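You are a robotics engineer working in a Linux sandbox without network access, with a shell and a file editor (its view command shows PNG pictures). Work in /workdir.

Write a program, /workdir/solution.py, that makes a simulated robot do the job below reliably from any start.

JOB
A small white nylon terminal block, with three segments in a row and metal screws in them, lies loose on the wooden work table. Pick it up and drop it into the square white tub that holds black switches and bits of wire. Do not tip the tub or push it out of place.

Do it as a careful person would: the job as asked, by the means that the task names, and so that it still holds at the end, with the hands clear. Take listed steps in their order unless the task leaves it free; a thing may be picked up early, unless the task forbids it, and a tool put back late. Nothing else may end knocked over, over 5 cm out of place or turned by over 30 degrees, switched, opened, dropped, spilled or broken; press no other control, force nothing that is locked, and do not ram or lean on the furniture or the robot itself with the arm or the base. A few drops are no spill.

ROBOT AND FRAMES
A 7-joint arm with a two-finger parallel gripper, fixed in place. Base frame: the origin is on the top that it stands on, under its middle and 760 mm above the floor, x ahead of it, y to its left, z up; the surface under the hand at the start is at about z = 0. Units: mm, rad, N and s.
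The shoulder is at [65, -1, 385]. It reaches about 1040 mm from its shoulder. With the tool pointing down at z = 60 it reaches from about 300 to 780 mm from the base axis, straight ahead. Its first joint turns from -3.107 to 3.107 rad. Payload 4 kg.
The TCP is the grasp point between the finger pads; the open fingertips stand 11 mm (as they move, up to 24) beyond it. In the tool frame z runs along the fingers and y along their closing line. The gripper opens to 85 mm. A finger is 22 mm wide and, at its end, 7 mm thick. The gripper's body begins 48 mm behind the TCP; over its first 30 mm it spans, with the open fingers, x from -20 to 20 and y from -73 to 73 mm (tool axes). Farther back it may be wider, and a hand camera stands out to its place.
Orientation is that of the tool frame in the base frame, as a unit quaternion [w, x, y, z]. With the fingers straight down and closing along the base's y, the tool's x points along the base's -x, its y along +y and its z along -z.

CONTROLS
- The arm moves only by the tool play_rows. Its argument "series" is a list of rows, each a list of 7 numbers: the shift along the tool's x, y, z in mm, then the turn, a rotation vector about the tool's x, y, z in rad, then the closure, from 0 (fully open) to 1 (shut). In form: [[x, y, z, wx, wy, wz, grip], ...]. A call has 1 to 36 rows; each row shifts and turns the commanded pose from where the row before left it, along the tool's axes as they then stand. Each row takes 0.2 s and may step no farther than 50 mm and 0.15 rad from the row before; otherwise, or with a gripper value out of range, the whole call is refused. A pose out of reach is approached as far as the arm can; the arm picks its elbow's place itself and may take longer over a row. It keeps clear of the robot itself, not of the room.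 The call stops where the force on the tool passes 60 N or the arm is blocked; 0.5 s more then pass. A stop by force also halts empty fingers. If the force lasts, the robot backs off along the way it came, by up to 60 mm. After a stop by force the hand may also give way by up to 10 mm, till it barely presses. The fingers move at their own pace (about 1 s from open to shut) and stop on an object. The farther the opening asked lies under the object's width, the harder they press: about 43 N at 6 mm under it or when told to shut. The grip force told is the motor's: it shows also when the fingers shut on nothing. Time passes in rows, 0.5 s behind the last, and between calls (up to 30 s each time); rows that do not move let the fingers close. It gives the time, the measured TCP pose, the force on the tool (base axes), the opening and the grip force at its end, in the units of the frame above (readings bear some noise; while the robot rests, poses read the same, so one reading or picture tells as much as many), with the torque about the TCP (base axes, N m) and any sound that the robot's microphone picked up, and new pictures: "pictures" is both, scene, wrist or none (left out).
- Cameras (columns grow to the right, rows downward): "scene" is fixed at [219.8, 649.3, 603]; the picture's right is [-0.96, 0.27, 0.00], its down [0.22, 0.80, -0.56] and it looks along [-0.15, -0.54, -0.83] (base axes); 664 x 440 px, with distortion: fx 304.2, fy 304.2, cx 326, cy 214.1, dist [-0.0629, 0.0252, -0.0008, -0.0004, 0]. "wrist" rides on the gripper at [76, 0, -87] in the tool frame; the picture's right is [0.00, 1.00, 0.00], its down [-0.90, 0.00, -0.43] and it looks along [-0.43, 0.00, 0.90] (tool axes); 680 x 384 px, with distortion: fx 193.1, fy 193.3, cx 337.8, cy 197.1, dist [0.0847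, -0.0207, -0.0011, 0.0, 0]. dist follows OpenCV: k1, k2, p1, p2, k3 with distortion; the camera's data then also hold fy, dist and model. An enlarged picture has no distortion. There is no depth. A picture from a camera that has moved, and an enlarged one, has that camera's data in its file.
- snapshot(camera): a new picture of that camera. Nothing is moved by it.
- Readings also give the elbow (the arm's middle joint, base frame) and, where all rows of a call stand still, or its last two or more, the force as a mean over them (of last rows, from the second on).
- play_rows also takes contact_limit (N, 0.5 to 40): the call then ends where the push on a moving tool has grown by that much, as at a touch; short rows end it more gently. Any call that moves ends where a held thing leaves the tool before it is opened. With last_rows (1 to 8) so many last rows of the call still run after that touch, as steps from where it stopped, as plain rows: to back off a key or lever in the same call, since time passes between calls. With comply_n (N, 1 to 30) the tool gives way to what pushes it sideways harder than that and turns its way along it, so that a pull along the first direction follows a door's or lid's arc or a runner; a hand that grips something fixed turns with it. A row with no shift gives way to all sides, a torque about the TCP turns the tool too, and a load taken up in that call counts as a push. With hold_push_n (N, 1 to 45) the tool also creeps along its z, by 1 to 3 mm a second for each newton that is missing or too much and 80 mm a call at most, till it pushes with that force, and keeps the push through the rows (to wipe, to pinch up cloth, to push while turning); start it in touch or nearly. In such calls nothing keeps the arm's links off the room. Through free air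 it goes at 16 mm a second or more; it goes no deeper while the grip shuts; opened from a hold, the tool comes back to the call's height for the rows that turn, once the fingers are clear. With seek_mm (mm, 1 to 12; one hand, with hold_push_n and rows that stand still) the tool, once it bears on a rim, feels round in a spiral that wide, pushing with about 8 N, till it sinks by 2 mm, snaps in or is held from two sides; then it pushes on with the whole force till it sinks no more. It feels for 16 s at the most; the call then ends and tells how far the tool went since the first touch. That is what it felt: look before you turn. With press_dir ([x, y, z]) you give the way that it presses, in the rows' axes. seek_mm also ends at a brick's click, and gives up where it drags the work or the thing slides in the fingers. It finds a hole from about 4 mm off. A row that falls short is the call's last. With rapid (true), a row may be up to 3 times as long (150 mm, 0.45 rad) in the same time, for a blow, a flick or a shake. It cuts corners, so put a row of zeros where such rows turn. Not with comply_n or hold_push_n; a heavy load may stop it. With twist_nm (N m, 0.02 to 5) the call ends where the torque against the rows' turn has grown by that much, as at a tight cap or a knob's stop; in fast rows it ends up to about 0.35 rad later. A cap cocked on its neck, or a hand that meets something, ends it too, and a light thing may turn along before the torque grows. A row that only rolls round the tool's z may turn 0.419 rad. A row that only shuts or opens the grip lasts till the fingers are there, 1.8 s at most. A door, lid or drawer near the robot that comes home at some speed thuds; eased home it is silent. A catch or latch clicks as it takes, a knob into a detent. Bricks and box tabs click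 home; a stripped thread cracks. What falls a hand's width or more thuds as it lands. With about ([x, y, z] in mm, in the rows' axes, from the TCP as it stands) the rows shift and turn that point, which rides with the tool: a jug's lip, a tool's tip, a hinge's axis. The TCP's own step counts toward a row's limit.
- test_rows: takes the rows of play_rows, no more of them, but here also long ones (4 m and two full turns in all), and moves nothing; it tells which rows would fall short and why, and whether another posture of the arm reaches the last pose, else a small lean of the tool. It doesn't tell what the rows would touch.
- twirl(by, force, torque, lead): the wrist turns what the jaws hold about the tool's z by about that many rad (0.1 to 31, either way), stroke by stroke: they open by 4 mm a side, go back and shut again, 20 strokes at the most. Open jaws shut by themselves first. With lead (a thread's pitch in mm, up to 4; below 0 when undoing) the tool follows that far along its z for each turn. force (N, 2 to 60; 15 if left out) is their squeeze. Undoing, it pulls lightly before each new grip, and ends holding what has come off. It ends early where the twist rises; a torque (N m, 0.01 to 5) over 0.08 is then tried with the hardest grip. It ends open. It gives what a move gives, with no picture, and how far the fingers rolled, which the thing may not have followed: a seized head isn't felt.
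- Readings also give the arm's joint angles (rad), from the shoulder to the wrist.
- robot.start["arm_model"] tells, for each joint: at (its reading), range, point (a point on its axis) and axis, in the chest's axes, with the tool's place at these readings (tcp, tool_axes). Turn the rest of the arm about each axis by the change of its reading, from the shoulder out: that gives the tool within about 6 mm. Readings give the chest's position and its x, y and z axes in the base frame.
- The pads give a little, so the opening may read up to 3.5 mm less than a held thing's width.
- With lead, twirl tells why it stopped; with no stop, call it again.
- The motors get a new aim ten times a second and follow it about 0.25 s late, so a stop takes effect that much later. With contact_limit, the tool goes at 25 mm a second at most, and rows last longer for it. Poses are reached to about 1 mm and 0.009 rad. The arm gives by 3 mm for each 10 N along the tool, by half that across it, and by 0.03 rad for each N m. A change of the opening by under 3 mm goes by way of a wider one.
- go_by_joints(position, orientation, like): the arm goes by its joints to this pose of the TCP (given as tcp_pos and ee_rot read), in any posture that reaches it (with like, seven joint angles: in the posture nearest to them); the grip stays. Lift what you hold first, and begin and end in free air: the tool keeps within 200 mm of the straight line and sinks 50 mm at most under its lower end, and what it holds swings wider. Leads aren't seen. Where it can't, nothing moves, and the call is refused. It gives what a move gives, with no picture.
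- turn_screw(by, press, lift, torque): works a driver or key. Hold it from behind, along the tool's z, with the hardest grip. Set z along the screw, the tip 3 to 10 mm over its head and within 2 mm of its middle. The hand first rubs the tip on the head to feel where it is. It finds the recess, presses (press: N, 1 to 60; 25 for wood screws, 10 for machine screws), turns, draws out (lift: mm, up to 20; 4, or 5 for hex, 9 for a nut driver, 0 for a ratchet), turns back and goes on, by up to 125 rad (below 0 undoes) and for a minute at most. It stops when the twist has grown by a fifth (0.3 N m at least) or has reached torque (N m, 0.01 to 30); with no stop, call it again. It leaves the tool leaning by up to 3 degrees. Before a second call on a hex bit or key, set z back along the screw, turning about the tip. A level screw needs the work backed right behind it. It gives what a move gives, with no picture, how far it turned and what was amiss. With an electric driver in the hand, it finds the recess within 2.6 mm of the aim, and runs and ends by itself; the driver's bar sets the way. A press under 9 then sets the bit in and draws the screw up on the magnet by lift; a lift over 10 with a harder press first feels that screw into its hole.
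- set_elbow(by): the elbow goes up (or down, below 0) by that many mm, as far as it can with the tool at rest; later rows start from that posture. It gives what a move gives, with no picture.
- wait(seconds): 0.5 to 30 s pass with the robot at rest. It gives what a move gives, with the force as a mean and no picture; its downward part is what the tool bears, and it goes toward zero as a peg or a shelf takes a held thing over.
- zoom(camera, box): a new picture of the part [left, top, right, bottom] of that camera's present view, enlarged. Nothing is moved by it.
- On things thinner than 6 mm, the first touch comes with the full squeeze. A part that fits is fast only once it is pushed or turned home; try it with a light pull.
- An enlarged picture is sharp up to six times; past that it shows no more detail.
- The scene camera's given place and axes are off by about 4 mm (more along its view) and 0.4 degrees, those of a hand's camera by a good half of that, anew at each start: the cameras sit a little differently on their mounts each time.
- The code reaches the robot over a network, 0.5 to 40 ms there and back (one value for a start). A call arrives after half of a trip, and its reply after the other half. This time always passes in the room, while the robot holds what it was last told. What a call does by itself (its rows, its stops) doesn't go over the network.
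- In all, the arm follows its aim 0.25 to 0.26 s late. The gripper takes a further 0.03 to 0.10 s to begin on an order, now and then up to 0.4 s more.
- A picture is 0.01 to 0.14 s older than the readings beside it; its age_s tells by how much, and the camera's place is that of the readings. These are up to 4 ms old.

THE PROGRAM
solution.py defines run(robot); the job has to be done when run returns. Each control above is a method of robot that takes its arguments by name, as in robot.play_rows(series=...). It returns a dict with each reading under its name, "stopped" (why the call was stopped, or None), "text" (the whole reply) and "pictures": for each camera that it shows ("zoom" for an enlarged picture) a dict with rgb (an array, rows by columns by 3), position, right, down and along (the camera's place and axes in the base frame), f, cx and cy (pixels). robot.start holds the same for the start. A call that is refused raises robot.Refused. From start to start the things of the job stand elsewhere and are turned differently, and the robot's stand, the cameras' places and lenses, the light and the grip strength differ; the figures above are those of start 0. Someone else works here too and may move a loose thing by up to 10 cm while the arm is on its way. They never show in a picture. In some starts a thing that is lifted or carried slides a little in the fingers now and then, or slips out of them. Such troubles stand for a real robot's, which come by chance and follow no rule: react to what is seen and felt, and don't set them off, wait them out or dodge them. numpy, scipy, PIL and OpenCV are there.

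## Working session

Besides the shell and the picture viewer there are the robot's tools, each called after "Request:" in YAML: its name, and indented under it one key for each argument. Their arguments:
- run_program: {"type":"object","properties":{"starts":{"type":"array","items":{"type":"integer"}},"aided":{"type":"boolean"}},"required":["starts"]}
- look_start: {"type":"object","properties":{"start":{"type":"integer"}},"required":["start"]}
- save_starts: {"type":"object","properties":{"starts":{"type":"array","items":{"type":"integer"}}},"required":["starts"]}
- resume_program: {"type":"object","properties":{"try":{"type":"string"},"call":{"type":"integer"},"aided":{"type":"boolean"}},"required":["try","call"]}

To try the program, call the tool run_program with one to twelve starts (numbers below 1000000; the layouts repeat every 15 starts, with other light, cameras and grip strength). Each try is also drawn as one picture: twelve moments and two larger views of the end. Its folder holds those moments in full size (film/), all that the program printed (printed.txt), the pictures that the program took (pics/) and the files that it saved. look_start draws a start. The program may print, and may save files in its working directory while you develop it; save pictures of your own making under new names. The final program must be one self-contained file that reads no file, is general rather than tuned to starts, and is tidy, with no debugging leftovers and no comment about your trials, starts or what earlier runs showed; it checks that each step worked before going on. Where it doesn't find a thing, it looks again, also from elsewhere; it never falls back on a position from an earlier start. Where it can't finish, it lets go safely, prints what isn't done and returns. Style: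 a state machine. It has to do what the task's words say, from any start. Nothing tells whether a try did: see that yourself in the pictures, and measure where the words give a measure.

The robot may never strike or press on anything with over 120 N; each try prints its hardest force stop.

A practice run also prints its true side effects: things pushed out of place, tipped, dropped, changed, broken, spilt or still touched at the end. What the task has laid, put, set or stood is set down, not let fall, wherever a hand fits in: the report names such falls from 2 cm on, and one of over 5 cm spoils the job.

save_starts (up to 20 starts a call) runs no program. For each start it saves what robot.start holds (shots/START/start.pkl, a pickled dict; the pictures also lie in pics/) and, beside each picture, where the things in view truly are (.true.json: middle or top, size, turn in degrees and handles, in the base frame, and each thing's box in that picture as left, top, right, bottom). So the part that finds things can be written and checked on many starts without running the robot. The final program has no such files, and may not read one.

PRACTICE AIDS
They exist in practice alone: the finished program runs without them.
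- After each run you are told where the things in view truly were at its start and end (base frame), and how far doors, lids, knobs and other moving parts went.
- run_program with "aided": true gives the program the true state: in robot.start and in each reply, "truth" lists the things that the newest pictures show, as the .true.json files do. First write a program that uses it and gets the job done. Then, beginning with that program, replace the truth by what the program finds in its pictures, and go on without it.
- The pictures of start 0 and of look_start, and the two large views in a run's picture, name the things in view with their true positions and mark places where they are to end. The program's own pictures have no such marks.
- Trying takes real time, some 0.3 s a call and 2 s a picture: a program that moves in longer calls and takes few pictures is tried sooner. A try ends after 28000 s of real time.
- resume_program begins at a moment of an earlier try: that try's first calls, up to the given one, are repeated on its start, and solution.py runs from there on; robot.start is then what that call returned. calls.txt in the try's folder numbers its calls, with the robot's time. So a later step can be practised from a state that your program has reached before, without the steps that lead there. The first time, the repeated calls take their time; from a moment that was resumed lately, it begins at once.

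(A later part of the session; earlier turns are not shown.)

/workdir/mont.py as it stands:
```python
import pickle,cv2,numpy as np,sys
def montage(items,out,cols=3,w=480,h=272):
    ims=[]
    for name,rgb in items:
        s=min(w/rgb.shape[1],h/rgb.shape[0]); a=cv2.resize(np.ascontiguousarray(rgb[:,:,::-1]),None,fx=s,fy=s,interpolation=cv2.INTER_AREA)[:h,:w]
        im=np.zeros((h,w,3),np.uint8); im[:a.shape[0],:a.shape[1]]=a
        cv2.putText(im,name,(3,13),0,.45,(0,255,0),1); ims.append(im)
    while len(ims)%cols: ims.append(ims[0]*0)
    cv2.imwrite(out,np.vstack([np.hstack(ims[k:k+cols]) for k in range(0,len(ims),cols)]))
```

```bash
cd /workdir && wc -l solution.py && sed -n 1,400p solution.py
```

```text
965 solution.py
"""Pick up the three-way terminal block and drop it into the white parts tub.

Everything is found with the wrist camera.  The block and the tub are located by
matching their outlines, the block's neighbours by stereo from five viewpoints.
Lengths are in mm, angles in rad, and places are in the base frame unless noted.

States: find_tub, find_block, calibrate, inspect, approach, pick, carry, release, verify.
After a failed check, retreat, recover or get_clear lead back to a search, or give_up ends it.
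"""
import itertools
from collections import Counter
from dataclasses import dataclass
from functools import cached_property

import cv2
import numpy as np
from numpy.lib.stride_tricks import sliding_window_view
from scipy import ndimage
from scipy.spatial import KDTree
from scipy.spatial.transform import Rotation

UP = np.array([0.0, 0.0, 1.0])
SHOULDER = np.array([60.0, 0.0, 0.0])  # on the first joint's axis

# The things of the job.
BLOCK_WIDTH, BLOCK_HEIGHT, BLOCK_PITCH = 17.0, 15.0, 9.9
TUB_RIM, TUB_FOOT, TUB_HEIGHT, TUB_FILL = 48.5, 41.0, 67.0, 18.0  # half sides, heights
CABLE_HEIGHT = 9.0

# The hand, in the tool frame.  Its outline is given by height above the fingertips.
FULL_GAP = 85.0
CAMERA = np.array([76.0, 0.0, -87.0])
HAND_LEVELS = [0, 6, 36, 40, 47, 60, 80, 95]
HAND_HALF_WIDTH = [11, 11, 11, 14, 14, 14, 17, 20]  # along x
HAND_THICKNESS = [8, 13.5, 13.5, 16, 31, 37, 46, 52]  # along y, from a pad's face outward

# Heights of the TCP.
SURVEY_Z, INSPECT_Z, SAFE_Z, CARRY_Z, RELEASE_Z = 280.0, 200.0, 170.0, 112.0, 51.0

TUB_FIT = 0.45  # least outline fit of the tub, seen from above
LIKELY, SURE = 0.69, 0.85  # scores of a sighting of the block
MAX_BEARING = 1.6  # of a viewpoint, to either side; the robot's post stands farther round
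MAX_VISITS = 12  # to any one state


# ---------------------------------------------------------------- geometry

def wrap(angle, period=2 * np.pi):
    return (angle + period / 2) % period - period / 2


def ramp(value, zero, one):
    return np.clip((value - zero) / (one - zero), 0, 1)


def turned(yaw):
    c, s = np.cos(yaw), np.sin(yaw)
    return np.array([[c, -s, 0], [s, c, 0], [0, 0, 1]])


def at_height(place, z):
    return np.array([place[0], place[1], z], float)


def apart(a, b):
    """Level distance between two places."""
    return float(np.hypot(a[0] - b[0], a[1] - b[1]))


def bearing(place):
    """Direction of a place as seen from the first joint."""
    return float(np.arctan2(place[1] - SHOULDER[1], place[0] - SHOULDER[0]))


def around_shoulder(direction, radius, z):
    return at_height(SHOULDER + radius * turned(direction)[:, 0], z)


def corners(xs, ys, zs):
    return np.array(list(itertools.product(xs, ys, zs)), float)


def tool_axes(yaw, lean=0.0):
    """Fingers down, looking along yaw; a positive lean tips the hand away from its camera."""
    return turned(yaw) @ Rotation.from_euler("y", np.pi + lean).as_matrix()


def tip_reach(gap):
    """How far the fingertips stand beyond the TCP at this opening."""
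    return float(np.interp(gap, [0, 17, 42, 65, FULL_GAP], [24, 24, 22.5, 18, 11]))


def level_grid(centre, half, step, yaw=0.0):
    """A square of points around centre; columns run along yaw."""
    count = int(round(half / step))
    ticks = np.arange(-count, count + 1) * step
    x, y = np.meshgrid(ticks, ticks)
    return np.dstack([x, y, np.zeros_like(x)]) @ turned(yaw).T + centre


def fill_hull(canvas, pixels):
    hull = cv2.convexHull(np.round(np.clip(pixels, -1e4, 1e4) * 16).astype(np.int32))
    cv2.fillConvexPoly(canvas, hull, 1, shift=4)


def grown(mask, radius):
    size = 2 * max(1, int(round(radius))) + 1
    return cv2.dilate(mask, cv2.getStructuringElement(cv2.MORPH_ELLIPSE, (size, size)))


# ---------------------------------------------------------------- pictures

class Camera:
    """The place, axes and lens that a picture was taken with."""

    def __init__(self, picture):
        self.eye = np.array(picture["position"], float)
        self.axes = np.array([picture["right"], picture["down"], picture["along"]], float)
        self.focal = np.array([picture["f"], picture.get("fy", picture["f"])], float)
        self.centre = np.array([picture["cx"], picture["cy"]], float)
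        self.dist = np.array(picture.get("dist", np.zeros(5)), float)
        self.size = np.array(np.shape(picture["rgb"])[1::-1])

    def project(self, points):
        local = (np.asarray(points, float) - self.eye) @ self.axes.T
        depth = np.maximum(local[..., 2], 1e-3)
        x, y = local[..., 0] / depth, local[..., 1] / depth
        k1, k2, p1, p2, k3 = self.dist
        r2 = np.minimum(x * x + y * y, 4.0)
        gain = 1 + r2 * (k1 + r2 * (k2 + r2 * k3))
        bent = [x * gain + 2 * p1 * x * y + p2 * (r2 + 2 * x * x),
                y * gain + p1 * (r2 + 2 * y * y) + 2 * p2 * x * y]
        return np.stack(bent, -1) * self.focal + self.centre


class View(Camera):
    """A wrist picture with maps of what is clear of the hand, white, lit and wooden in it."""

    def __init__(self, picture, tcp, axes, gap, holding=False):
        super().__init__(picture)
        self.rgb = np.asarray(picture["rgb"], np.float32)
        self.clear = 1 - self._hand_mask(tcp, axes, gap, holding)
        self.grey = self.rgb.mean(2)
        self.white, self.lit, self.wood = self._materials()

    def _hand_mask(self, tcp, axes, gap, holding):
        tip, inner = tip_reach(gap), (0.0 if holding else gap / 2 - 2)
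        ahead = 22 if holding else 14
        parts = [corners([-25, 25], [-45, 45], [-42, -80])]
        for side in (-1, 1):
            parts.append(corners([-14, ahead], [side * inner, side * (gap / 2 + 17)], [tip + 3, -30]))
            parts.append(np.vstack([
                corners([-20, 20], [side * inner, side * (gap / 2 + 34)], [tip - 36]),
                corners([-20, 20], [side * 5, side * 78], [-80])]))
        mask = np.zeros(self.rgb.shape[:2], np.float32)
        for part in parts:
            fill_hull(mask, self.project(tcp + part @ axes.T))
        return mask

    def _materials(self):
        """Colour and brightness are judged against the wood, so the lighting drops out."""
        smooth = cv2.GaussianBlur(self.rgb, (0, 0), 0.6)
        value = smooth.max(2)
        colour = (value - smooth.min(2)) / (value + 4)
        warm = (smooth[..., 0] > smooth[..., 1]) & (smooth[..., 1] > smooth[..., 2])
        plain_wood = warm & (colour > 0.38) & (value > 45) & (self.clear > 0)
        if plain_wood.mean() > 0.02:
            wood_colour, wood_value = np.median(colour[plain_wood]), np.median(value[plain_wood])
        else:
            wood_colour, wood_value = 0.6, np.percentile(value, 90)
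        lit = ramp(value / wood_value, 0.35, 0.6)
        white = lit * ramp(colour / wood_colour, 0.75, 0.45)
        wood = warm & (colour > 0.6 * wood_colour)
        return [layer.astype(np.float32) for layer in (white, lit, wood)]

    @cached_property
    def intricate(self):
        """Where fine edges run in more than one direction: on the block, but not along a cable."""
        ray = self.axes[2] + ((self.size / 2 - self.centre) / self.focal) @ self.axes[:2]
        scale = self.focal[0] * -ray[2] / self.eye[2]  # pixels per mm on the table
        dy, dx = np.gradient(cv2.GaussianBlur(np.log(self.grey + 20), (0, 0), 0.5 * scale))
        xx, xy, yy = (cv2.GaussianBlur(term, (0, 0), 1.6 * scale)
                      for term in (dx * dx, dx * dy, dy * dy))
        weaker = np.maximum((xx + yy) / 2 - np.hypot((xx - yy) / 2, xy), 0)
        return ramp(scale * np.sqrt(weaker), 0.02, 0.05).astype(np.float32)

    def sample(self, layer, grid):
        pixels = np.clip(self.project(grid), -1e4, 1e4).astype(np.float32)
        return cv2.remap(layer, pixels[..., 0], pixels[..., 1], cv2.INTER_LINEAR)

    def outline(self, parts, centre, yaw, half, step):
        """Convex parts standing at centre, as this camera sees them on level_grid(centre)."""
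        count = int(round(half / step))
        canvas = np.zeros((2 * count + 1, 2 * count + 1), np.float32)
        for part in parts:
            rays = centre + part @ turned(yaw).T - self.eye
            hits = self.eye + rays * (centre[2] - self.eye[2]) / rays[:, 2:]
            fill_hull(canvas, (hits - centre)[:, :2] / step + count)
        return canvas


@dataclass
class Sighting:
    place: np.ndarray
    yaw: float
    fit: float  # how well the outline fits, up to 1
    shape: int = 0
    score: float = 0.0  # for the block: the fit, with credit for its repeating segments


def best_match(view, guess, reach, half, step, poses, pattern, least_seen):
    """Slide pattern(yaw, shape), a list of (weight, layer, region), over the view near guess."""
    margin, count = int(round(half / step)), int(round(reach / step))
    grid = level_grid(guess, (margin + count) * step, step)
    seen = view.sample(view.clear, grid)
    if seen.mean() < 0.05:
        return Sighting(np.array(guess, float), 0.0, -1.0)

    def sums(layer, regions):
        return np.tensordot(sliding_window_view(layer, regions.shape[:2]), regions)

    fit = 0.0
    for terms in zip(*(pattern(*pose) for pose in poses)):
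        weight, layer, _ = terms[0]
        regions = np.dstack([region for _, _, region in terms])
        area = sums(seen, regions)
        mean = sums(view.sample(layer, grid) * seen, regions) / np.maximum(area, 1)
        fit = fit + weight * np.where(area > least_seen * regions.sum((0, 1)) + 1, mean, weight < 0)
    row, column, best = np.unravel_index(np.argmax(fit), fit.shape)
    yaw, shape = poses[best]
    return Sighting(grid[row + margin, column + margin], yaw, float(fit.max()), shape)


# ---------------------------------------------------------------- the tub

def match_tub(view, guess, reach, step, yaws, least_seen, contents_weight=0.6):
    """The best place near guess for white walls around dark contents."""
    guess, half = at_height(guess, TUB_HEIGHT), 100.0

    def square(half_side, z):
        ends = half_side * np.array([[1, 0.86], [0.86, 1]])
        return np.array([[*(end * signs), z - TUB_HEIGHT] for end in ends
                         for signs in itertools.product((-1, 1), repeat=2)])

    def pattern(yaw, _):
        def drawn(*parts):
            return view.outline([np.vstack(parts)], guess, yaw, half, step)
        body = drawn(square(TUB_RIM, TUB_HEIGHT), square(TUB_FOOT, 0))
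        contents = drawn(square(TUB_RIM - 6, TUB_HEIGHT)) * drawn(square(TUB_FOOT - 3, TUB_FILL))
        rim = body - drawn(square(TUB_RIM - 6, TUB_HEIGHT))
        around = grown(body, 7 / step) - body
        return [(0.6, view.white, rim), (0.4, view.white, body - contents),
                (-0.6, view.white, around), (-contents_weight, view.lit, contents)]

    return best_match(view, guess, reach, half, step, [(y, 0) for y in yaws], pattern, least_seen)


def locate_tub(view, guess, reach=40.0, least_seen=0.7):
    rough = match_tub(view, guess, reach, 2.5, np.radians(np.arange(0, 90, 6)), least_seen)
    yaws = rough.yaw + np.radians(np.arange(-4, 5, 2))
    return match_tub(view, rough.place, 5.0, 1.0, yaws, least_seen)


def tub_candidates(view):
    """Likely tubs anywhere in the view, the best first."""
    tile, found = 110.0, []
    yaws = np.radians(np.arange(0, 90, 10))
    for guess in level_grid(at_height(view.eye, TUB_HEIGHT), 4 * tile, tile).reshape(-1, 3):
        if view.sample(view.white * view.clear, level_grid(guess, tile, 5.0)).mean() > 0.03:
            found.append(match_tub(view, guess, 0.6 * tile, 4.0, yaws, 0.6))
    return sorted(found, key=lambda sighting: -sighting.fit)


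def tub_walls(tub):
    """Points on the tub's walls, which are too plain for stereo."""
    ticks = np.linspace(-1, 1, 40)
    side = np.stack([np.ones_like(ticks), ticks, np.zeros_like(ticks)], 1)
    square = np.vstack([side @ turned(tub.yaw + quarter * np.pi / 2).T for quarter in range(4)])
    levels = np.linspace(8, TUB_HEIGHT, 4)
    half_sides = np.interp(levels, [0, TUB_HEIGHT], [TUB_FOOT, TUB_RIM])
    return np.vstack([at_height(tub.place, z) + half * square for z, half in zip(levels, half_sides)])


def block_in_tub(view, tub):
    """Whether a patch as wide as the block and as white as the walls lies on the dark contents."""
    step, radius = 0.5, BLOCK_HEIGHT / 2 - 0.5
    walls = np.percentile(view.sample(view.grey, level_grid(tub.place, TUB_RIM, step, tub.yaw)), 85)
    grid = level_grid(at_height(tub.place, TUB_FILL + 7), TUB_FOOT - 3, step, tub.yaw)
    bright = view.sample(view.white, grid) * ramp(view.sample(view.grey, grid) / walls, 0.35, 0.65)
    disc = np.linalg.norm(level_grid(np.zeros(3), radius, step), axis=2) < radius
    return ndimage.correlate(bright, disc / disc.sum(), mode="constant").max() > 0.75


# ---------------------------------------------------------------- the block

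def block_shapes():
    """The block as convex parts: upright, on its head, on its side, tilted and on end.

    The origin is over its middle, half an upright block's height above the table.
    """
    foot, half = -BLOCK_HEIGHT / 2, BLOCK_WIDTH / 2
    parts = [corners([-BLOCK_PITCH, BLOCK_PITCH], [-4, 4], [foot, foot + 4])]
    for x in (-BLOCK_PITCH, 0, BLOCK_PITCH):
        parts.append(corners([x - 3.6, x + 3.6], [-half, half], [foot, foot + 7]))
        parts += [corners([x - 2.5, x + 2.5], [y - 2.5, y + 2.5], [0, -foot]) for y in (-4.8, 4.8)]
    rolls = Rotation.from_euler("xy", [[0, 0], [180, 0], [90, 0], [45, 0], [0, 90]], degrees=True)
    shapes = [np.array(parts) @ roll.T for roll in rolls.as_matrix()]
    return [shape + (foot - shape[..., 2].min()) * UP for shape in shapes]


UPRIGHT, ON_HEAD, ON_SIDE, TILTED, ON_END = range(5)
BLOCK_SHAPES = block_shapes()
BLOCK_SIZES = [np.ptp(shape, axis=(0, 1)) for shape in BLOCK_SHAPES]


def block_candidates(view):
    """Places of small white spots on the table, the plainest first."""
    step = 1.5
    grid = level_grid(at_height(view.eye, BLOCK_HEIGHT / 2), 420.0, step)
    seen, white = view.sample(view.clear, grid), view.sample(view.white, grid)
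    radius = np.linalg.norm(level_grid(np.zeros(3), 27.0, step), axis=2)

    def mean(layer, region):
        return cv2.filter2D(layer, -1, (region / region.sum()).astype(np.float32))

    ring = (radius > 19) & (radius < 26)
    spot = mean(white * seen, radius < 9) - mean(np.maximum(white, 1 - seen), ring)
    peaks = (spot == ndimage.maximum_filter(spot, 17)) & (spot > 0.25)
    rank = spot + 0.5 * mean(view.sample(view.wood, grid), ring)
    return list(grid[peaks][np.argsort(-rank[peaks])])


def match_block(view, guess, reach, step, poses):
    """The best place near guess for a white, intricate body on plainer ground."""
    half = 27.0

    def pattern(yaw, shape):
        body = view.outline(BLOCK_SHAPES[shape], guess, yaw, half, step)
        near, far = grown(body, 3 / step), grown(body, 6 / step)
        return [(0.5, view.white, body), (-0.5, view.white, near - body),
                (0.5, view.intricate, body), (-0.5, view.intricate, far - near)]

    return best_match(view, guess, reach, half, step, poses, pattern, 0.5)


def segment_rhythm(view, block):
    """How much better the block matches itself one segment along than half a segment along."""
    step, best = 0.25, -1.0
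    for yaw in block.yaw + np.radians([-4, 0, 4]):
        grey = view.sample(view.grey, level_grid(block.place + 4 * UP, 20.0, step, yaw))
        detail = cv2.GaussianBlur(grey, (0, 0), 0.5 / step) - cv2.GaussianBlur(grey, (0, 0), 2 / step)
        across, along = int(13.5 / step), int(7 / step)
        strip = detail[across:-across, along:-along]

        def likeness(shift):
            count = int(round(shift / step))
            a, b = strip[:, count:], strip[:, :-count]
            a, b = a - a.mean(), b - b.mean()
            return float((a * b).mean() / (a.std() * b.std() + 1.0))

        whole = max(likeness(BLOCK_PITCH + slack) for slack in (-0.5, 0, 0.5))
        best = max(best, whole - likeness(BLOCK_PITCH / 2))
    return best


def fit_shape(view, guess, shape):
    """The best pose near guess of the block lying in one way."""
    yaws = np.radians(np.arange(0, 180 if shape in (UPRIGHT, ON_HEAD) else 360, 10))
    rough = match_block(view, guess, 18.0, 1.0, [(yaw, shape) for yaw in yaws])
    yaws = rough.yaw + np.radians(np.arange(-8, 9, 2))
    block = match_block(view, rough.place, 2.4, 0.4, [(yaw, shape) for yaw in yaws])
    block.score = block.fit + (0.1 if shape == ON_END else 0.3 * segment_rhythm(view, block))
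    return block


def locate_block(view, guess):
    """The block's likeliest pose near guess; it is tilted only where something props it up."""
    sightings = [fit_shape(view, guess, shape) for shape in range(len(BLOCK_SHAPES))]
    return max(sightings, key=lambda block: block.score - 0.05 * (block.shape == TILTED))


# ---------------------------------------------------------------- room for the hand

# Between views from one height, a point h above the table shifts on the table's plane
# by the baseline times its parallax, h / (camera height - h).
PARALLAXES = np.arange(-0.8, 0.8, 0.016)


def fine_detail(view, grid):
    colour = np.log(view.sample(view.rgb, grid) + 25)
    return cv2.GaussianBlur(colour, (0, 0), 0.8) - cv2.GaussianBlur(colour, (0, 0), 2.5)


def well_seen(view, grid):
    return 1 - grown(1 - view.sample(view.clear, grid), 7)


def mismatches(first, second, grid, step):
    """How unlike two views are around each point of the grid, for each parallax."""
    def amount(detail):
```

```bash
cd /workdir && sed -n 400,965p solution.py
```

```text
    def amount(detail):
        return cv2.blur(cv2.transform(np.abs(detail), np.ones((1, 3))), (7, 7))

    own, other, seen = fine_detail(first, grid), fine_detail(second, grid), well_seen(second, grid)
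    strength, costs = amount(own), []
    for parallax in PARALLAXES:
        shift = np.c_[np.eye(2), (second.eye - first.eye)[:2] * parallax / step]
        moved, valid = (cv2.warpAffine(layer, shift, grid.shape[:2]) for layer in (other, seen))
        cost = amount(own - moved) / (strength + amount(moved) + 0.01)
        costs.append(np.where(valid > 0.99, cost, 0.6))
    return np.array(costs, np.float32)


def triangulate(costs, grid, eye):
    """The best matching point behind each point of the grid, and its cost: 1 where unsure."""
    levels = np.arange(len(PARALLAXES), dtype=np.int16)
    best = np.clip(costs.argmin(0), 1, levels[-2]).astype(np.int16)
    before, least, after = (np.take_along_axis(costs, best[None] + k, 0)[0] for k in (-1, 0, 1))
    between = 0.5 * (before - after) / np.maximum(np.maximum(before, after) - least, 1e-6)
    points = eye + (grid - eye) / (1 + np.interp(best + between, levels, PARALLAXES))[..., None]
    rival = np.where(np.abs(levels[:, None, None] - best) > 4, costs, 1).min(0)
    sure = (least < 0.42) & (least < 0.85 * rival)
    table = sure & (np.abs(points[..., 2]) < 7)
    if table.sum() > 500:
        points[..., 2] -= np.median(points[table, 2])
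    return points, np.where(sure, least, 1.0)


def stereo_points(views, centre):
    """Points on the edges that the first view shows around centre.

    The other views stand in a ring around the first.  An edge looks different from its
    two sides, so each one is taken from the two adjacent views that match it best.
    """
    step, first = 0.8, views[0]
    grid = level_grid(at_height(centre, 0), 125.0, step)
    costs = [mismatches(first, view, grid, step) for view in views[1:]]
    points, least = map(np.array, zip(*(triangulate((costs[k] + costs[k - 1]) / 2, grid, first.eye)
                                        for k in range(len(costs)))))
    points = np.take_along_axis(points, least.argmin(0)[None, ..., None], 0)[0]
    slope = np.hypot(*np.gradient(fine_detail(first, grid), axis=(0, 1))).sum(2)
    edge = (slope > 0.03) & (slope > 0.75 * ndimage.maximum_filter(slope, 5))
    sure = edge & (least.min(0) < 1) & (well_seen(first, grid) > 0.99)
    return points[sure]


def without_strays(points):
    return points[KDTree(points).query_ball_point(points, 4.0, return_length=True) >= 7]


def surroundings(views, block):
    """The height of what the block lies on, and points on whatever else stands near it.

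    Stereo gives the tall things.  It blurs low ones, such as cables, with the block, so
    these are taken from their colour wherever stereo shows that something stands up.
    """
    view, size = views[0], BLOCK_SIZES[block.shape]

    def beyond_block(places):
        rays = places - view.eye
        level = view.eye + rays * (size[2] / 2 - view.eye[2]) / rays[:, 2:]
        return (np.abs((level - block.place) @ turned(block.yaw)) - size / 2)[:, :2].max(1)

    points = stereo_points(views, block.place)
    own = without_strays(points[beyond_block(points) < 0])[:, 2]
    floor = max(float(np.percentile(own, 80)) - size[2] + 1.5, 0.0) if len(own) >= 10 else 0.0
    raised = without_strays(points[(beyond_block(points) > 7) & (points[:, 2] > 2.5)])
    tall = raised[raised[:, 2] > CABLE_HEIGHT + 4]
    tall = tall[np.unique(np.round(tall / 2.5), axis=0, return_index=True)[1]]

    grid = level_grid(at_height(block.place, CABLE_HEIGHT), 60.0, 2.5)
    low = grid[view.sample((1 - view.wood) * view.clear, grid) > 0.5]
    low = low[(beyond_block(low) > 2.5) & (KDTree(raised).query(low)[0] < 18)]
    return floor, np.vstack([tall, low])


@dataclass
class Grasp:
    tcp: np.ndarray
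    yaw: float
    lean: float
    gap: float  # opening on the way down
    width: float  # of the block between the pads
    depth: float  # of the fingertips below the block's top
    cost: float

    def backed_off(self, distance):
        return self.tcp - distance * tool_axes(self.yaw, self.lean)[:, 2]

    def is_like(self, other):
        return apart(self.tcp, other.tcp) < 12 and abs(wrap(self.yaw - other.yaw, np.pi)) < 0.4


def hand_clearance(local, gap):
    """Distance of points from the hand; local holds tool x, tool y and height above the tips."""
    x, y, height = local.T
    level = height + 4
    beside = np.maximum(np.abs(x) - np.interp(level, HAND_LEVELS, HAND_HALF_WIDTH), 0)
    outward = np.maximum(np.abs(y) - gap / 2 - np.interp(level, HAND_LEVELS, HAND_THICKNESS), 0)
    fingers = np.linalg.norm([beside, outward, np.maximum(-height, 0)], axis=0)
    body = np.linalg.norm(np.maximum([x - 100, -60 - x, np.abs(y) - 45, 98 - height], 0), axis=0)
    return np.minimum(fingers, body)


def pad_overlap(span, depth, lean, offset):
    """Area in mm2 that a pad covers of a face span wide, its lowest corner depth below the top."""
    half = HAND_HALF_WIDTH[0]
    along, below = np.meshgrid(np.arange(0.5, span) - span / 2 - offset, np.arange(0.5, depth))
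    above = depth - below - half * abs(np.sin(lean))
    beside = along * np.cos(lean) - above * np.sin(lean)
    return float(np.sum((np.abs(beside) < half) & (along * np.sin(lean) + above * np.cos(lean) > 0)))


def plan_grasps(block, obstacles):
    """Ways to take the block, costed to favour those that are clear, firm, square and upright."""
    obstacles = np.vstack([obstacles, obstacles[obstacles[:, 2] > 25][::2] * [1, 1, 0.6]])
    margin = np.interp(obstacles[:, 2], [CABLE_HEIGHT, 30], [5, 10])  # tall things are less sure
    *footprint, tallness = BLOCK_SIZES[block.shape]
    top = block.place[2] - BLOCK_HEIGHT / 2 + tallness
    grasps = []
    for quarter, skew, lean, offset, play, depth in itertools.product(
            range(4), (0, -10, 10), (0, -12, 12, 20, 27), (0, -2.5, 2.5, -5, 5), (8.0, 4.5),
            (tallness - 2.5, 0.55 * tallness)):
        span, width = np.roll(footprint, quarter)
        cost = 0.3 * (quarter % 2) + 0.05 * abs(skew) + 0.0015 * lean ** 2 + 0.2 * (8 - play)
        cost += 0.03 * offset ** 2
        skew, lean = np.radians([skew, lean])
        cost += 12 * ramp(pad_overlap(span, depth, lean, offset), 240, 40) ** 2
        yaw = block.yaw + quarter * np.pi / 2 + skew
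        axes = tool_axes(yaw, lean)
        gap = width + span * abs(np.sin(skew)) + 2 * play
        tips = at_height(block.place + offset * turned(yaw)[:, 0],
                         top - depth + HAND_HALF_WIDTH[0] * abs(np.sin(lean)))
        local = (obstacles - tips) @ axes * [1, 1, -1]
        cost += np.sum(ramp(hand_clearance(local, gap), margin, 0) ** 3)
        x, y, height = local.T
        if np.sum((np.abs(y) < 10) & (x > 0) & (x < 0.6 * height + 10)) > 3:
            cost += 1.5  # the camera would not see the block
        grasps.append(Grasp(tips - tip_reach(width) * axes[:, 2], yaw, lean, gap, width, depth, cost))
    return grasps


# ---------------------------------------------------------------- the arm

class Slipped(Exception):
    """The held block left the fingers."""


class Blocked(Exception):
    """A move through what should be free air did not arrive."""


class Arm:
    """Moves and pictures in base coordinates."""

    ROLL_LIMIT = 2.75  # of the last joint; it is near 0 where the camera looks toward the base

    def __init__(self, robot):
        self.robot = robot
        self.reading = robot.start
        self.closure = 1 - min(self.gap, FULL_GAP) / FULL_GAP
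        self.holding = False
        self.lens = Camera(robot.start["pictures"]["wrist"])  # kept in the tool frame
        self.lens.eye = (self.lens.eye - self.tcp) @ self.axes
        self.lens.axes = self.lens.axes @ self.axes
        self.camera_error = None  # of the camera's place, in the tool frame, once measured

    @property
    def tcp(self):
        return np.array(self.reading["tcp_pos"], float)

    @property
    def axes(self):
        return Rotation.from_quat(np.roll(self.reading["ee_rot"], -1)).as_matrix()

    @property
    def gap(self):
        return float(self.reading["finger_gap"])

    @property
    def yaw(self):
        return float(np.arctan2(-self.axes[0, 1], self.axes[1, 1]))

    @property
    def lean(self):
        return float(-np.arcsin(self.axes[:, 2] @ turned(self.yaw)[:, 0]))

    def roll(self, place, yaw):
        """About where the last joint would stand with the tool at place, turned on to yaw."""
        joint = self.reading["joint angles"][6]
        now = joint + wrap(self.yaw - bearing(self.tcp) + np.pi - joint)
        return now + yaw - self.yaw - bearing(place) + bearing(self.tcp)

    def easy_yaw(self, place, limit=ROLL_LIMIT - 0.15):
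        """The yaw nearest to the present one that keeps the last joint within limit."""
        roll = self.roll(place, self.yaw)
        return self.yaw + np.clip(roll, -limit, limit) - roll

    def unwound(self, place, yaw):
        """The same direction as yaw, counted so that the last joint can turn to it."""
        roll = self.roll(place, yaw)
        return yaw + wrap(roll) - roll

    def _rows(self, place, yaw, lean, stride, twist=0.13):
        """Rows that swing around the first joint, setting off and arriving gently."""
        start, end = (np.array([bearing(point), apart(point, SHOULDER), point[2], *angles])
                      for point, *angles in ((self.tcp, self.yaw, self.lean), (place, yaw, lean)))
        change = end - start
        length = np.linalg.norm(change[:3] * [max(start[1], end[1]), 1, 1])
        ticks = np.arange(int(max(length / stride, np.linalg.norm(change[3:]) / twist)) + 4) + 1
        pace = np.minimum(np.minimum(ticks, ticks[::-1]), 3)
        rows, tcp, axes = [], self.tcp, self.axes
        for done in pace.cumsum() / pace.sum():
            pose = start + done * change
            next_tcp, next_axes = around_shoulder(*pose[:3]), tool_axes(*pose[3:])
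            spin = Rotation.from_matrix(axes.T @ next_axes).as_rotvec()
            rows.append([*((next_tcp - tcp) @ axes).tolist(), *spin.tolist(), self.closure])
            tcp, axes = next_tcp, next_axes
        return rows

    def _still(self):
        return [0.0] * 6 + [self.closure]

    def _play(self, rows, **options):
        for first in range(0, len(rows), 36):
            self.reading = self.robot.play_rows(series=rows[first:first + 36], **options)
            if self.holding and (self.gap < 3 or "left the tool" in str(self.reading["stopped"])):
                self.holding = False
                raise Slipped
            if self.reading["stopped"]:
                return

    def can_reach(self, place, yaw, lean):
        rows = self._rows(place, yaw, lean, stride=100.0, twist=0.4)
        return "fall short" not in self.robot.test_rows(series=rows)["text"]

    def move(self, place, yaw=None, lean=0.0, stride=35.0):
        """Go through free air and come to rest."""
        yaw = self.easy_yaw(place) if yaw is None else yaw
        self._play(self._rows(place, yaw, lean, stride) + [self._still()] * 2)
        if np.linalg.norm(self.tcp - place) > 12:
            raise Blocked

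    def feel(self, place, limit):
        """Go slowly until a light touch; returns how far short of place the tool stopped."""
        self._play(self._rows(place, self.yaw, self.lean, 5.0) + [self._still()], contact_limit=limit)
        return float(np.linalg.norm(self.tcp - place))

    def back_off(self, distance):
        self.move(self.tcp - distance * self.axes[:, 2], self.yaw, self.lean, stride=15.0)

    def rise(self, z):
        if self.tcp[2] < z - 5:
            self.move(at_height(self.tcp, z), self.yaw)

    def set_gap(self, gap):
        self.closure = float(np.clip(1 - gap / FULL_GAP, 0, 1))
        self._play([self._still()] * 2)

    def _view(self, picture):
        view = View(picture, self.tcp, self.axes, self.gap, self.holding)
        if self.camera_error is not None:
            view.eye -= self.axes @ self.camera_error
        return view

    def look(self):
        picture = self.robot.snapshot(camera="wrist")["pictures"]["wrist"]
        return self._view(picture)

    def look_closely(self, place, half):
        """An enlarged view that covers half mm around place."""
        pixels = self.lens.project((level_grid(place, half, half) - self.tcp) @ self.axes)
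        low = np.clip(pixels.min((0, 1)), 0, self.lens.size - 40)
        high = np.clip(pixels.max((0, 1)), low + 40, self.lens.size)
        box = [int(edge) for edge in (*low, *high)]
        return self._view(self.robot.zoom(camera="wrist", box=box)["pictures"]["zoom"])

    def camera_over(self, place, z, yaw=None):
        """Bring the TCP to height z with place in the middle of the camera's free field."""
        yaw = self.easy_yaw(place) if yaw is None else yaw
        ahead = CAMERA[0] - 0.14 * (z - CAMERA[2] - place[2])
        target = place + ahead * turned(yaw)[:, 0]
        self.rise(min(z, SAFE_Z))
        direction = np.clip(bearing(target), -MAX_BEARING, MAX_BEARING)
        self.move(around_shoulder(direction, np.clip(apart(target, SHOULDER), 320, 660), z), yaw)


# ---------------------------------------------------------------- the job

def within_reach(place):
    return 200 < apart(place, SHOULDER) < 820 and abs(bearing(place)) < MAX_BEARING + 0.3


class Job:
    """Each state is a method that does one step, checks it and returns the next state."""

    def __init__(self, robot):
        self.arm = Arm(robot)
        self.refusal = robot.Refused
        self.first_bearing = bearing(self.arm.tcp)
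        self.tub = self.block = self.grasp = None
        self.obstacles = None
        self.overhang = 0.0  # of the held block below the fingertips
        self.last_seen = None  # where the block last was
        self.mistaken = []  # places where a closer look showed no block
        self.failed_grasps = []
        self.may_be_in_tub = False
        self.trouble = "too many tries failed"

    def run(self):
        state, visits = self.find_tub, Counter()
        while state:
            visits[state] += 1
            if visits[state] > MAX_VISITS:
                state = self.give_up
            try:
                state = state()
            except Slipped:
                state = self.recover
            except (Blocked, self.refusal):
                state = self.get_clear

    # -- finding

    def survey(self, places, z):
        """Views from over each of these places in turn, with the camera's wide field crosswise."""
        for place in places:
            if abs(bearing(place)) < MAX_BEARING + 0.5:
                self.arm.camera_over(place, z, self.arm.easy_yaw(place, limit=0.3))
                yield self.arm.look()

    def sight_tub(self, guess):
        """The tub from straight above."""
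        guess = at_height(guess, TUB_HEIGHT)
        self.arm.camera_over(guess, SURVEY_Z)
        view = self.arm.look_closely(guess, 95.0)
        return locate_tub(view, guess), view

    def find_tub(self):
        """Search from here, then from over the tub's last place, then all over the table."""
        places = [] if self.tub is None else [self.tub.place]
        places += [around_shoulder(self.first_bearing + turn, radius, 0)
                   for radius, step in ((440, 0.6), (640, 0.4))
                   for turn in step * np.array([0, 1, -1, -2, 2])]
        for view in itertools.chain([self.arm.look()], self.survey(places, SURVEY_Z)):
            guesses = [guess for guess in tub_candidates(view)
                       if guess.fit > 0.33 and within_reach(guess.place)]
            for guess in guesses[:2]:
                tub, _ = self.sight_tub(guess.place)
                if tub.fit > TUB_FIT:
                    self.tub = tub
                    if self.arm.holding:
                        return self.carry
                    return self.verify if self.may_be_in_tub else self.find_block
        self.trouble = "the tub was not found"
        return self.give_up

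    def spot_block(self, view, count):
        """The one among the view's white spots that looks most like the block when enlarged."""
        guesses = [guess for guess in block_candidates(view)
                   if within_reach(guess) and apart(guess, self.tub.place) > TUB_FOOT]
        likely = []
        for guess in guesses[:count]:
            block = locate_block(self.arm.look_closely(guess, 45.0), guess)
            if block.score > SURE:
                return block
            if block.score > LIKELY and all(apart(block.place, place) > 15 for place in self.mistaken):
                likely.append(block)
        return max(likely, key=lambda block: block.score, default=None)

    def find_block(self):
        """Search in rings around the block's last place, or else around the middle of the work."""
        centre = self.last_seen
        if centre is None:
            centre = around_shoulder(bearing(self.tub.place), 560, 0)
        ring = np.array([turned(bearing(centre) + sixth * np.pi / 3)[:, 0] for sixth in range(6)])
        for z, radius, count in ((SURVEY_Z, 200, 3), (INSPECT_Z, 110, 6), (SURVEY_Z, 330, 6)):
            for view in self.survey([centre, *(centre + radius * ring)], z):
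                self.block = self.spot_block(view, count)
                if self.block:
                    return self.calibrate if self.arm.camera_error is None else self.inspect
        self.trouble = "the block was not found"
        return self.give_up

    def sight_block(self, yaw):
        """The block from straight above, with the hand at this yaw; None if it has gone."""
        self.arm.camera_over(self.block.place, INSPECT_Z, yaw)
        block = locate_block(self.arm.look_closely(self.block.place, 45.0), self.block.place)
        if block.score < LIKELY:
            self.mistaken.append(self.block.place)
            return None
        self.last_seen = block.place
        return block

    def calibrate(self):
        """Measure the camera's mounting error from two sightings a quarter turn apart."""
        arm, place = self.arm, self.block.place
        yaw = arm.easy_yaw(place, limit=2.2)
        turn = -np.copysign(np.pi / 2, arm.roll(place, yaw))
        first = self.sight_block(yaw)
        first_axes = arm.axes
        second = first and self.sight_block(arm.unwound(place, yaw + turn))
        if second is None or apart(first.place, second.place) > 14:
            return self.find_block
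        error = np.linalg.solve((first_axes - arm.axes)[:2, :2], (first.place - second.place)[:2])
        arm.camera_error = np.append(error, 0.0)
        return self.inspect

    def inspect(self):
        """Measure the block's pose and what stands around it."""
        arm = self.arm
        block = self.sight_block(arm.easy_yaw(self.block.place, limit=1.2))
        if block is None:
            return self.find_block
        views, middle, yaw = [arm.look_closely(block.place, 115.0)], arm.tcp, arm.yaw
        for quarter in range(4):
            arm.move(middle + turned(yaw + quarter * np.pi / 2) @ [32, 32, 0], arm.unwound(middle, yaw))
            views.append(arm.look_closely(block.place, 115.0))
        floor, others = surroundings(views, block)
        block.place = block.place + floor * UP
        self.block, self.obstacles = block, np.vstack([others, tub_walls(self.tub)])
        return self.approach

    # -- taking

    def choose_grasp(self):
        """The cheapest grasp that the arm can reach, or None."""
        arm = self.arm
        grasps = plan_grasps(self.block, self.obstacles)
        for grasp in grasps:
            grasp.yaw = arm.unwound(grasp.tcp, grasp.yaw)
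            grasp.cost += 0.1 * abs(grasp.yaw - arm.yaw)
            grasp.cost += 30 * max(abs(arm.roll(grasp.tcp, grasp.yaw)) - arm.ROLL_LIMIT, 0)
            grasp.cost += 4 * sum(grasp.is_like(old) for old in self.failed_grasps)
        for _ in range(25):
            best = min(grasps, key=lambda grasp: grasp.cost)
            if arm.can_reach(best.tcp, best.yaw, best.lean):
                return best
            for grasp in grasps:
                if grasp.lean == best.lean and abs(grasp.yaw - best.yaw) < 0.4:
                    grasp.cost += 1000
        return None

    def block_is_there(self):
        block = self.block
        view = self.arm.look_closely(block.place, 45.0)
        now = match_block(view, block.place, 12.0, 0.8, [(block.yaw, block.shape)])
        return now.fit > 0.45 * block.fit and apart(now.place, block.place) < 4.5

    def approach(self):
        """Bring the open fingers down around the block, watching that it stays put."""
        arm = self.arm
        self.grasp = grasp = self.choose_grasp()
        if grasp is None:
            self.trouble = "the block is out of reach"
            return self.give_up
        arm.set_gap(grasp.gap)
        arm.move(grasp.backed_off(140), grasp.yaw, grasp.lean)
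        arm.move(grasp.backed_off(80), arm.unwound(grasp.tcp, grasp.yaw), grasp.lean)
        if self.block_is_there():
            short = arm.feel(grasp.tcp, limit=4.0)
            if short < grasp.depth - 5 and self.block_is_there():
                if arm.reading["stopped"]:
                    arm.back_off(1.5)
                self.overhang = BLOCK_SIZES[self.block.shape][2] - grasp.depth + short
                return self.pick
        return self.retreat

    def pick(self):
        """Shut the fingers, check by their opening that they hold the block, and lift it."""
        arm = self.arm
        arm.set_gap(0.0)
        if not CABLE_HEIGHT + 1 < arm.gap < self.grasp.width + 4:
            return self.retreat
        arm.holding = True
        arm.back_off(75)
        return self.carry

    def retreat(self):
        """Leave a grasp that did not come off, to look afresh."""
        self.failed_grasps.append(self.grasp)
        self.arm.camera_error = None
        self.arm.set_gap(self.grasp.gap)
        self.arm.move(self.grasp.backed_off(120), self.arm.yaw, self.grasp.lean, stride=15.0)
        return self.find_block

    # -- delivering

    def carry(self):
        """Bring the block over the tub and make sure that the tub is still beneath it."""
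        arm = self.arm
        z = CARRY_Z + self.overhang
        arm.rise(z)
        arm.move(at_height(self.tub.place, max(arm.tcp[2], z)), stride=25.0)
        if arm.tcp[2] > z + 10:
            arm.move(at_height(self.tub.place, z), stride=25.0)
        tub = locate_tub(arm.look(), self.tub.place, least_seen=0.25)
        if tub.fit < TUB_FIT or apart(tub.place, self.tub.place) > 9:
            return self.find_tub
        self.tub.place = (self.tub.place + tub.place) / 2
        return self.release

    def release(self):
        """Lower the block to just over the tub's contents and let go."""
        arm = self.arm
        short = arm.feel(at_height(self.tub.place, RELEASE_Z + self.overhang), limit=3.0)
        walls = match_tub(arm.look(), self.tub.place, 7.5, 2.5, [self.tub.yaw],
                          least_seen=0.1, contents_weight=0.0)
        if short > 20 or walls.fit < TUB_FIT:
            arm.rise(CARRY_Z)
            return self.find_tub
        if short > 3:
            arm.back_off(3)
        arm.holding, self.may_be_in_tub, self.last_seen = False, True, self.tub.place
        arm.set_gap(arm.gap + 12)
        arm.back_off(CARRY_Z - arm.tcp[2])
        return self.verify

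    def verify(self):
        """With the hand clear, see that the block lies in the tub."""
        tub, view = self.sight_tub(self.tub.place)
        if tub.fit < TUB_FIT:
            return self.find_tub
        self.tub, self.may_be_in_tub = tub, False
        if not block_in_tub(view, tub):
            return self.find_block
        print("Done: the block lies in the tub.")
        return None

    # -- troubles

    def recover(self):
        """The block slipped out: it lies somewhere below, perhaps in the tub."""
        arm = self.arm
        self.last_seen = arm.tcp
        self.may_be_in_tub = apart(arm.tcp, self.tub.place) < 3 * TUB_RIM
        arm.back_off(max(CARRY_Z - arm.tcp[2], 1))
        arm.set_gap(self.grasp.gap)
        return self.verify if self.may_be_in_tub else self.find_block

    def get_clear(self):
        """A move fell short: go up and begin again from what can be seen."""
        self.arm.rise(INSPECT_Z)
        return self.find_tub

    def give_up(self):
        """Set a held block back down, withdraw and say what is not done."""
        arm = self.arm
        try:
            if arm.holding:
                grasp = self.grasp
                arm.rise(CARRY_Z)
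                arm.move(grasp.backed_off(100), arm.unwound(grasp.tcp, grasp.yaw), grasp.lean)
                arm.feel(grasp.tcp, limit=4.0)
                arm.holding = False
                arm.set_gap(grasp.gap)
                arm.back_off(80)
            arm.rise(SAFE_Z)
        except (Slipped, Blocked, self.refusal):
            print("The hand could not be withdrawn as planned.")
        print(f"Not done: the block is not known to be in the tub, because {self.trouble}.")
        return None


def run(robot):
    Job(robot).run()
```

```bash
cd /workdir && cat > /tmp/m5.py <<'E'
import sys; sys.path.insert(0,'/workdir')
from mont import montage
from PIL import Image
import numpy as np
sets={3014:['035_zoom','037_zoom','047_wrist','068_zoom','070_zoom','082_wrist'],
3023:['029_zoom','036_zoom','039_zoom','046_wrist','072_zoom','074_zoom'],
3037:['026_zoom','033_zoom','035_zoom','042_wrist','069_zoom','071_zoom'],
3058:['026_zoom','033_zoom','035_zoom','042_wrist','069_zoom','071_zoom'],
3096:['025_zoom','032_zoom','034_zoom','043_wrist','065_zoom','067_zoom']}
for n,l in sets.items():
    montage([(f'{n} {p}',np.array(Image.open(f'/workdir/runs/020_start{n}/pics/{p}.png').convert('RGB'))) for p in l],f'/tmp/retry_{n}.png')
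E
python3 /tmp/m5.py; for n in 3014 3023 3037 3058 3096; do echo "== $n"; cut -c1-170 runs/020_start$n/calls.txt | sed -n 24,42p; done
```

```text
== 3014
24 40.9 s play_rows
25 43.2 s play_rows
26 45.1 s play_rows
27 45.1 s zoom
28 49.8 s play_rows
29 49.8 s zoom
30 51.4 s play_rows
31 54.0 s play_rows
32 55.7 s play_rows
33 57.2 s play_rows
34 59.1 s play_rows
35 62.6 s play_rows
36 62.6 s snapshot
37 63.4 s zoom
38 66.9 s play_rows
39 66.9 s zoom
40 68.0 s zoom
41 70.0 s play_rows
42 70.0 s zoom
== 3023
24 42.0 s test_rows
25 43.9 s play_rows
26 47.8 s play_rows
27 49.8 s play_rows
28 49.8 s zoom
29 54.6 s play_rows
30 54.7 s zoom
31 55.7 s play_rows
32 59.1 s play_rows
33 60.8 s play_rows
34 66.1 s play_rows
35 66.1 s snapshot
36 66.8 s zoom
37 70.5 s play_rows
38 70.5 s zoom
39 75.9 s play_rows
40 75.9 s zoom
41 78.9 s play_rows
42 78.9 s zoom
== 3037
24 43.5 s play_rows
25 45.5 s play_rows
26 45.5 s zoom
27 50.2 s play_rows
28 50.2 s zoom
29 51.2 s play_rows
30 54.6 s play_rows
31 56.3 s play_rows
32 58.6 s play_rows
33 58.6 s snapshot
34 59.2 s zoom
35 62.9 s play_rows
36 62.9 s zoom
37 68.4 s play_rows
38 68.4 s zoom
39 71.9 s play_rows
40 71.9 s zoom
41 73.0 s zoom
42 75.0 s play_rows
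== 3058
24 44.1 s play_rows
25 46.0 s play_rows
26 46.0 s zoom
27 50.7 s play_rows
28 50.7 s zoom
29 51.8 s play_rows
30 55.1 s play_rows
31 56.9 s play_rows
32 59.8 s play_rows
33 59.8 s snapshot
34 60.3 s zoom
35 64.0 s play_rows
36 64.0 s zoom
37 69.5 s play_rows
38 69.5 s zoom
39 72.4 s play_rows
40 72.4 s zoom
41 73.5 s zoom
42 75.5 s play_rows
== 3096
24 40.9 s play_rows
25 42.9 s play_rows
26 42.9 s zoom
27 47.8 s play_rows
28 47.8 s zoom
29 49.5 s play_rows
30 52.3 s play_rows
31 54.0 s play_rows
32 55.5 s play_rows
33 57.5 s play_rows
34 60.0 s play_rows
35 60.0 s snapshot
36 60.7 s zoom
37 64.2 s play_rows
38 64.2 s zoom
39 65.4 s zoom
40 67.4 s play_rows
41 67.4 s zoom
42 69.4 s play_rows
```

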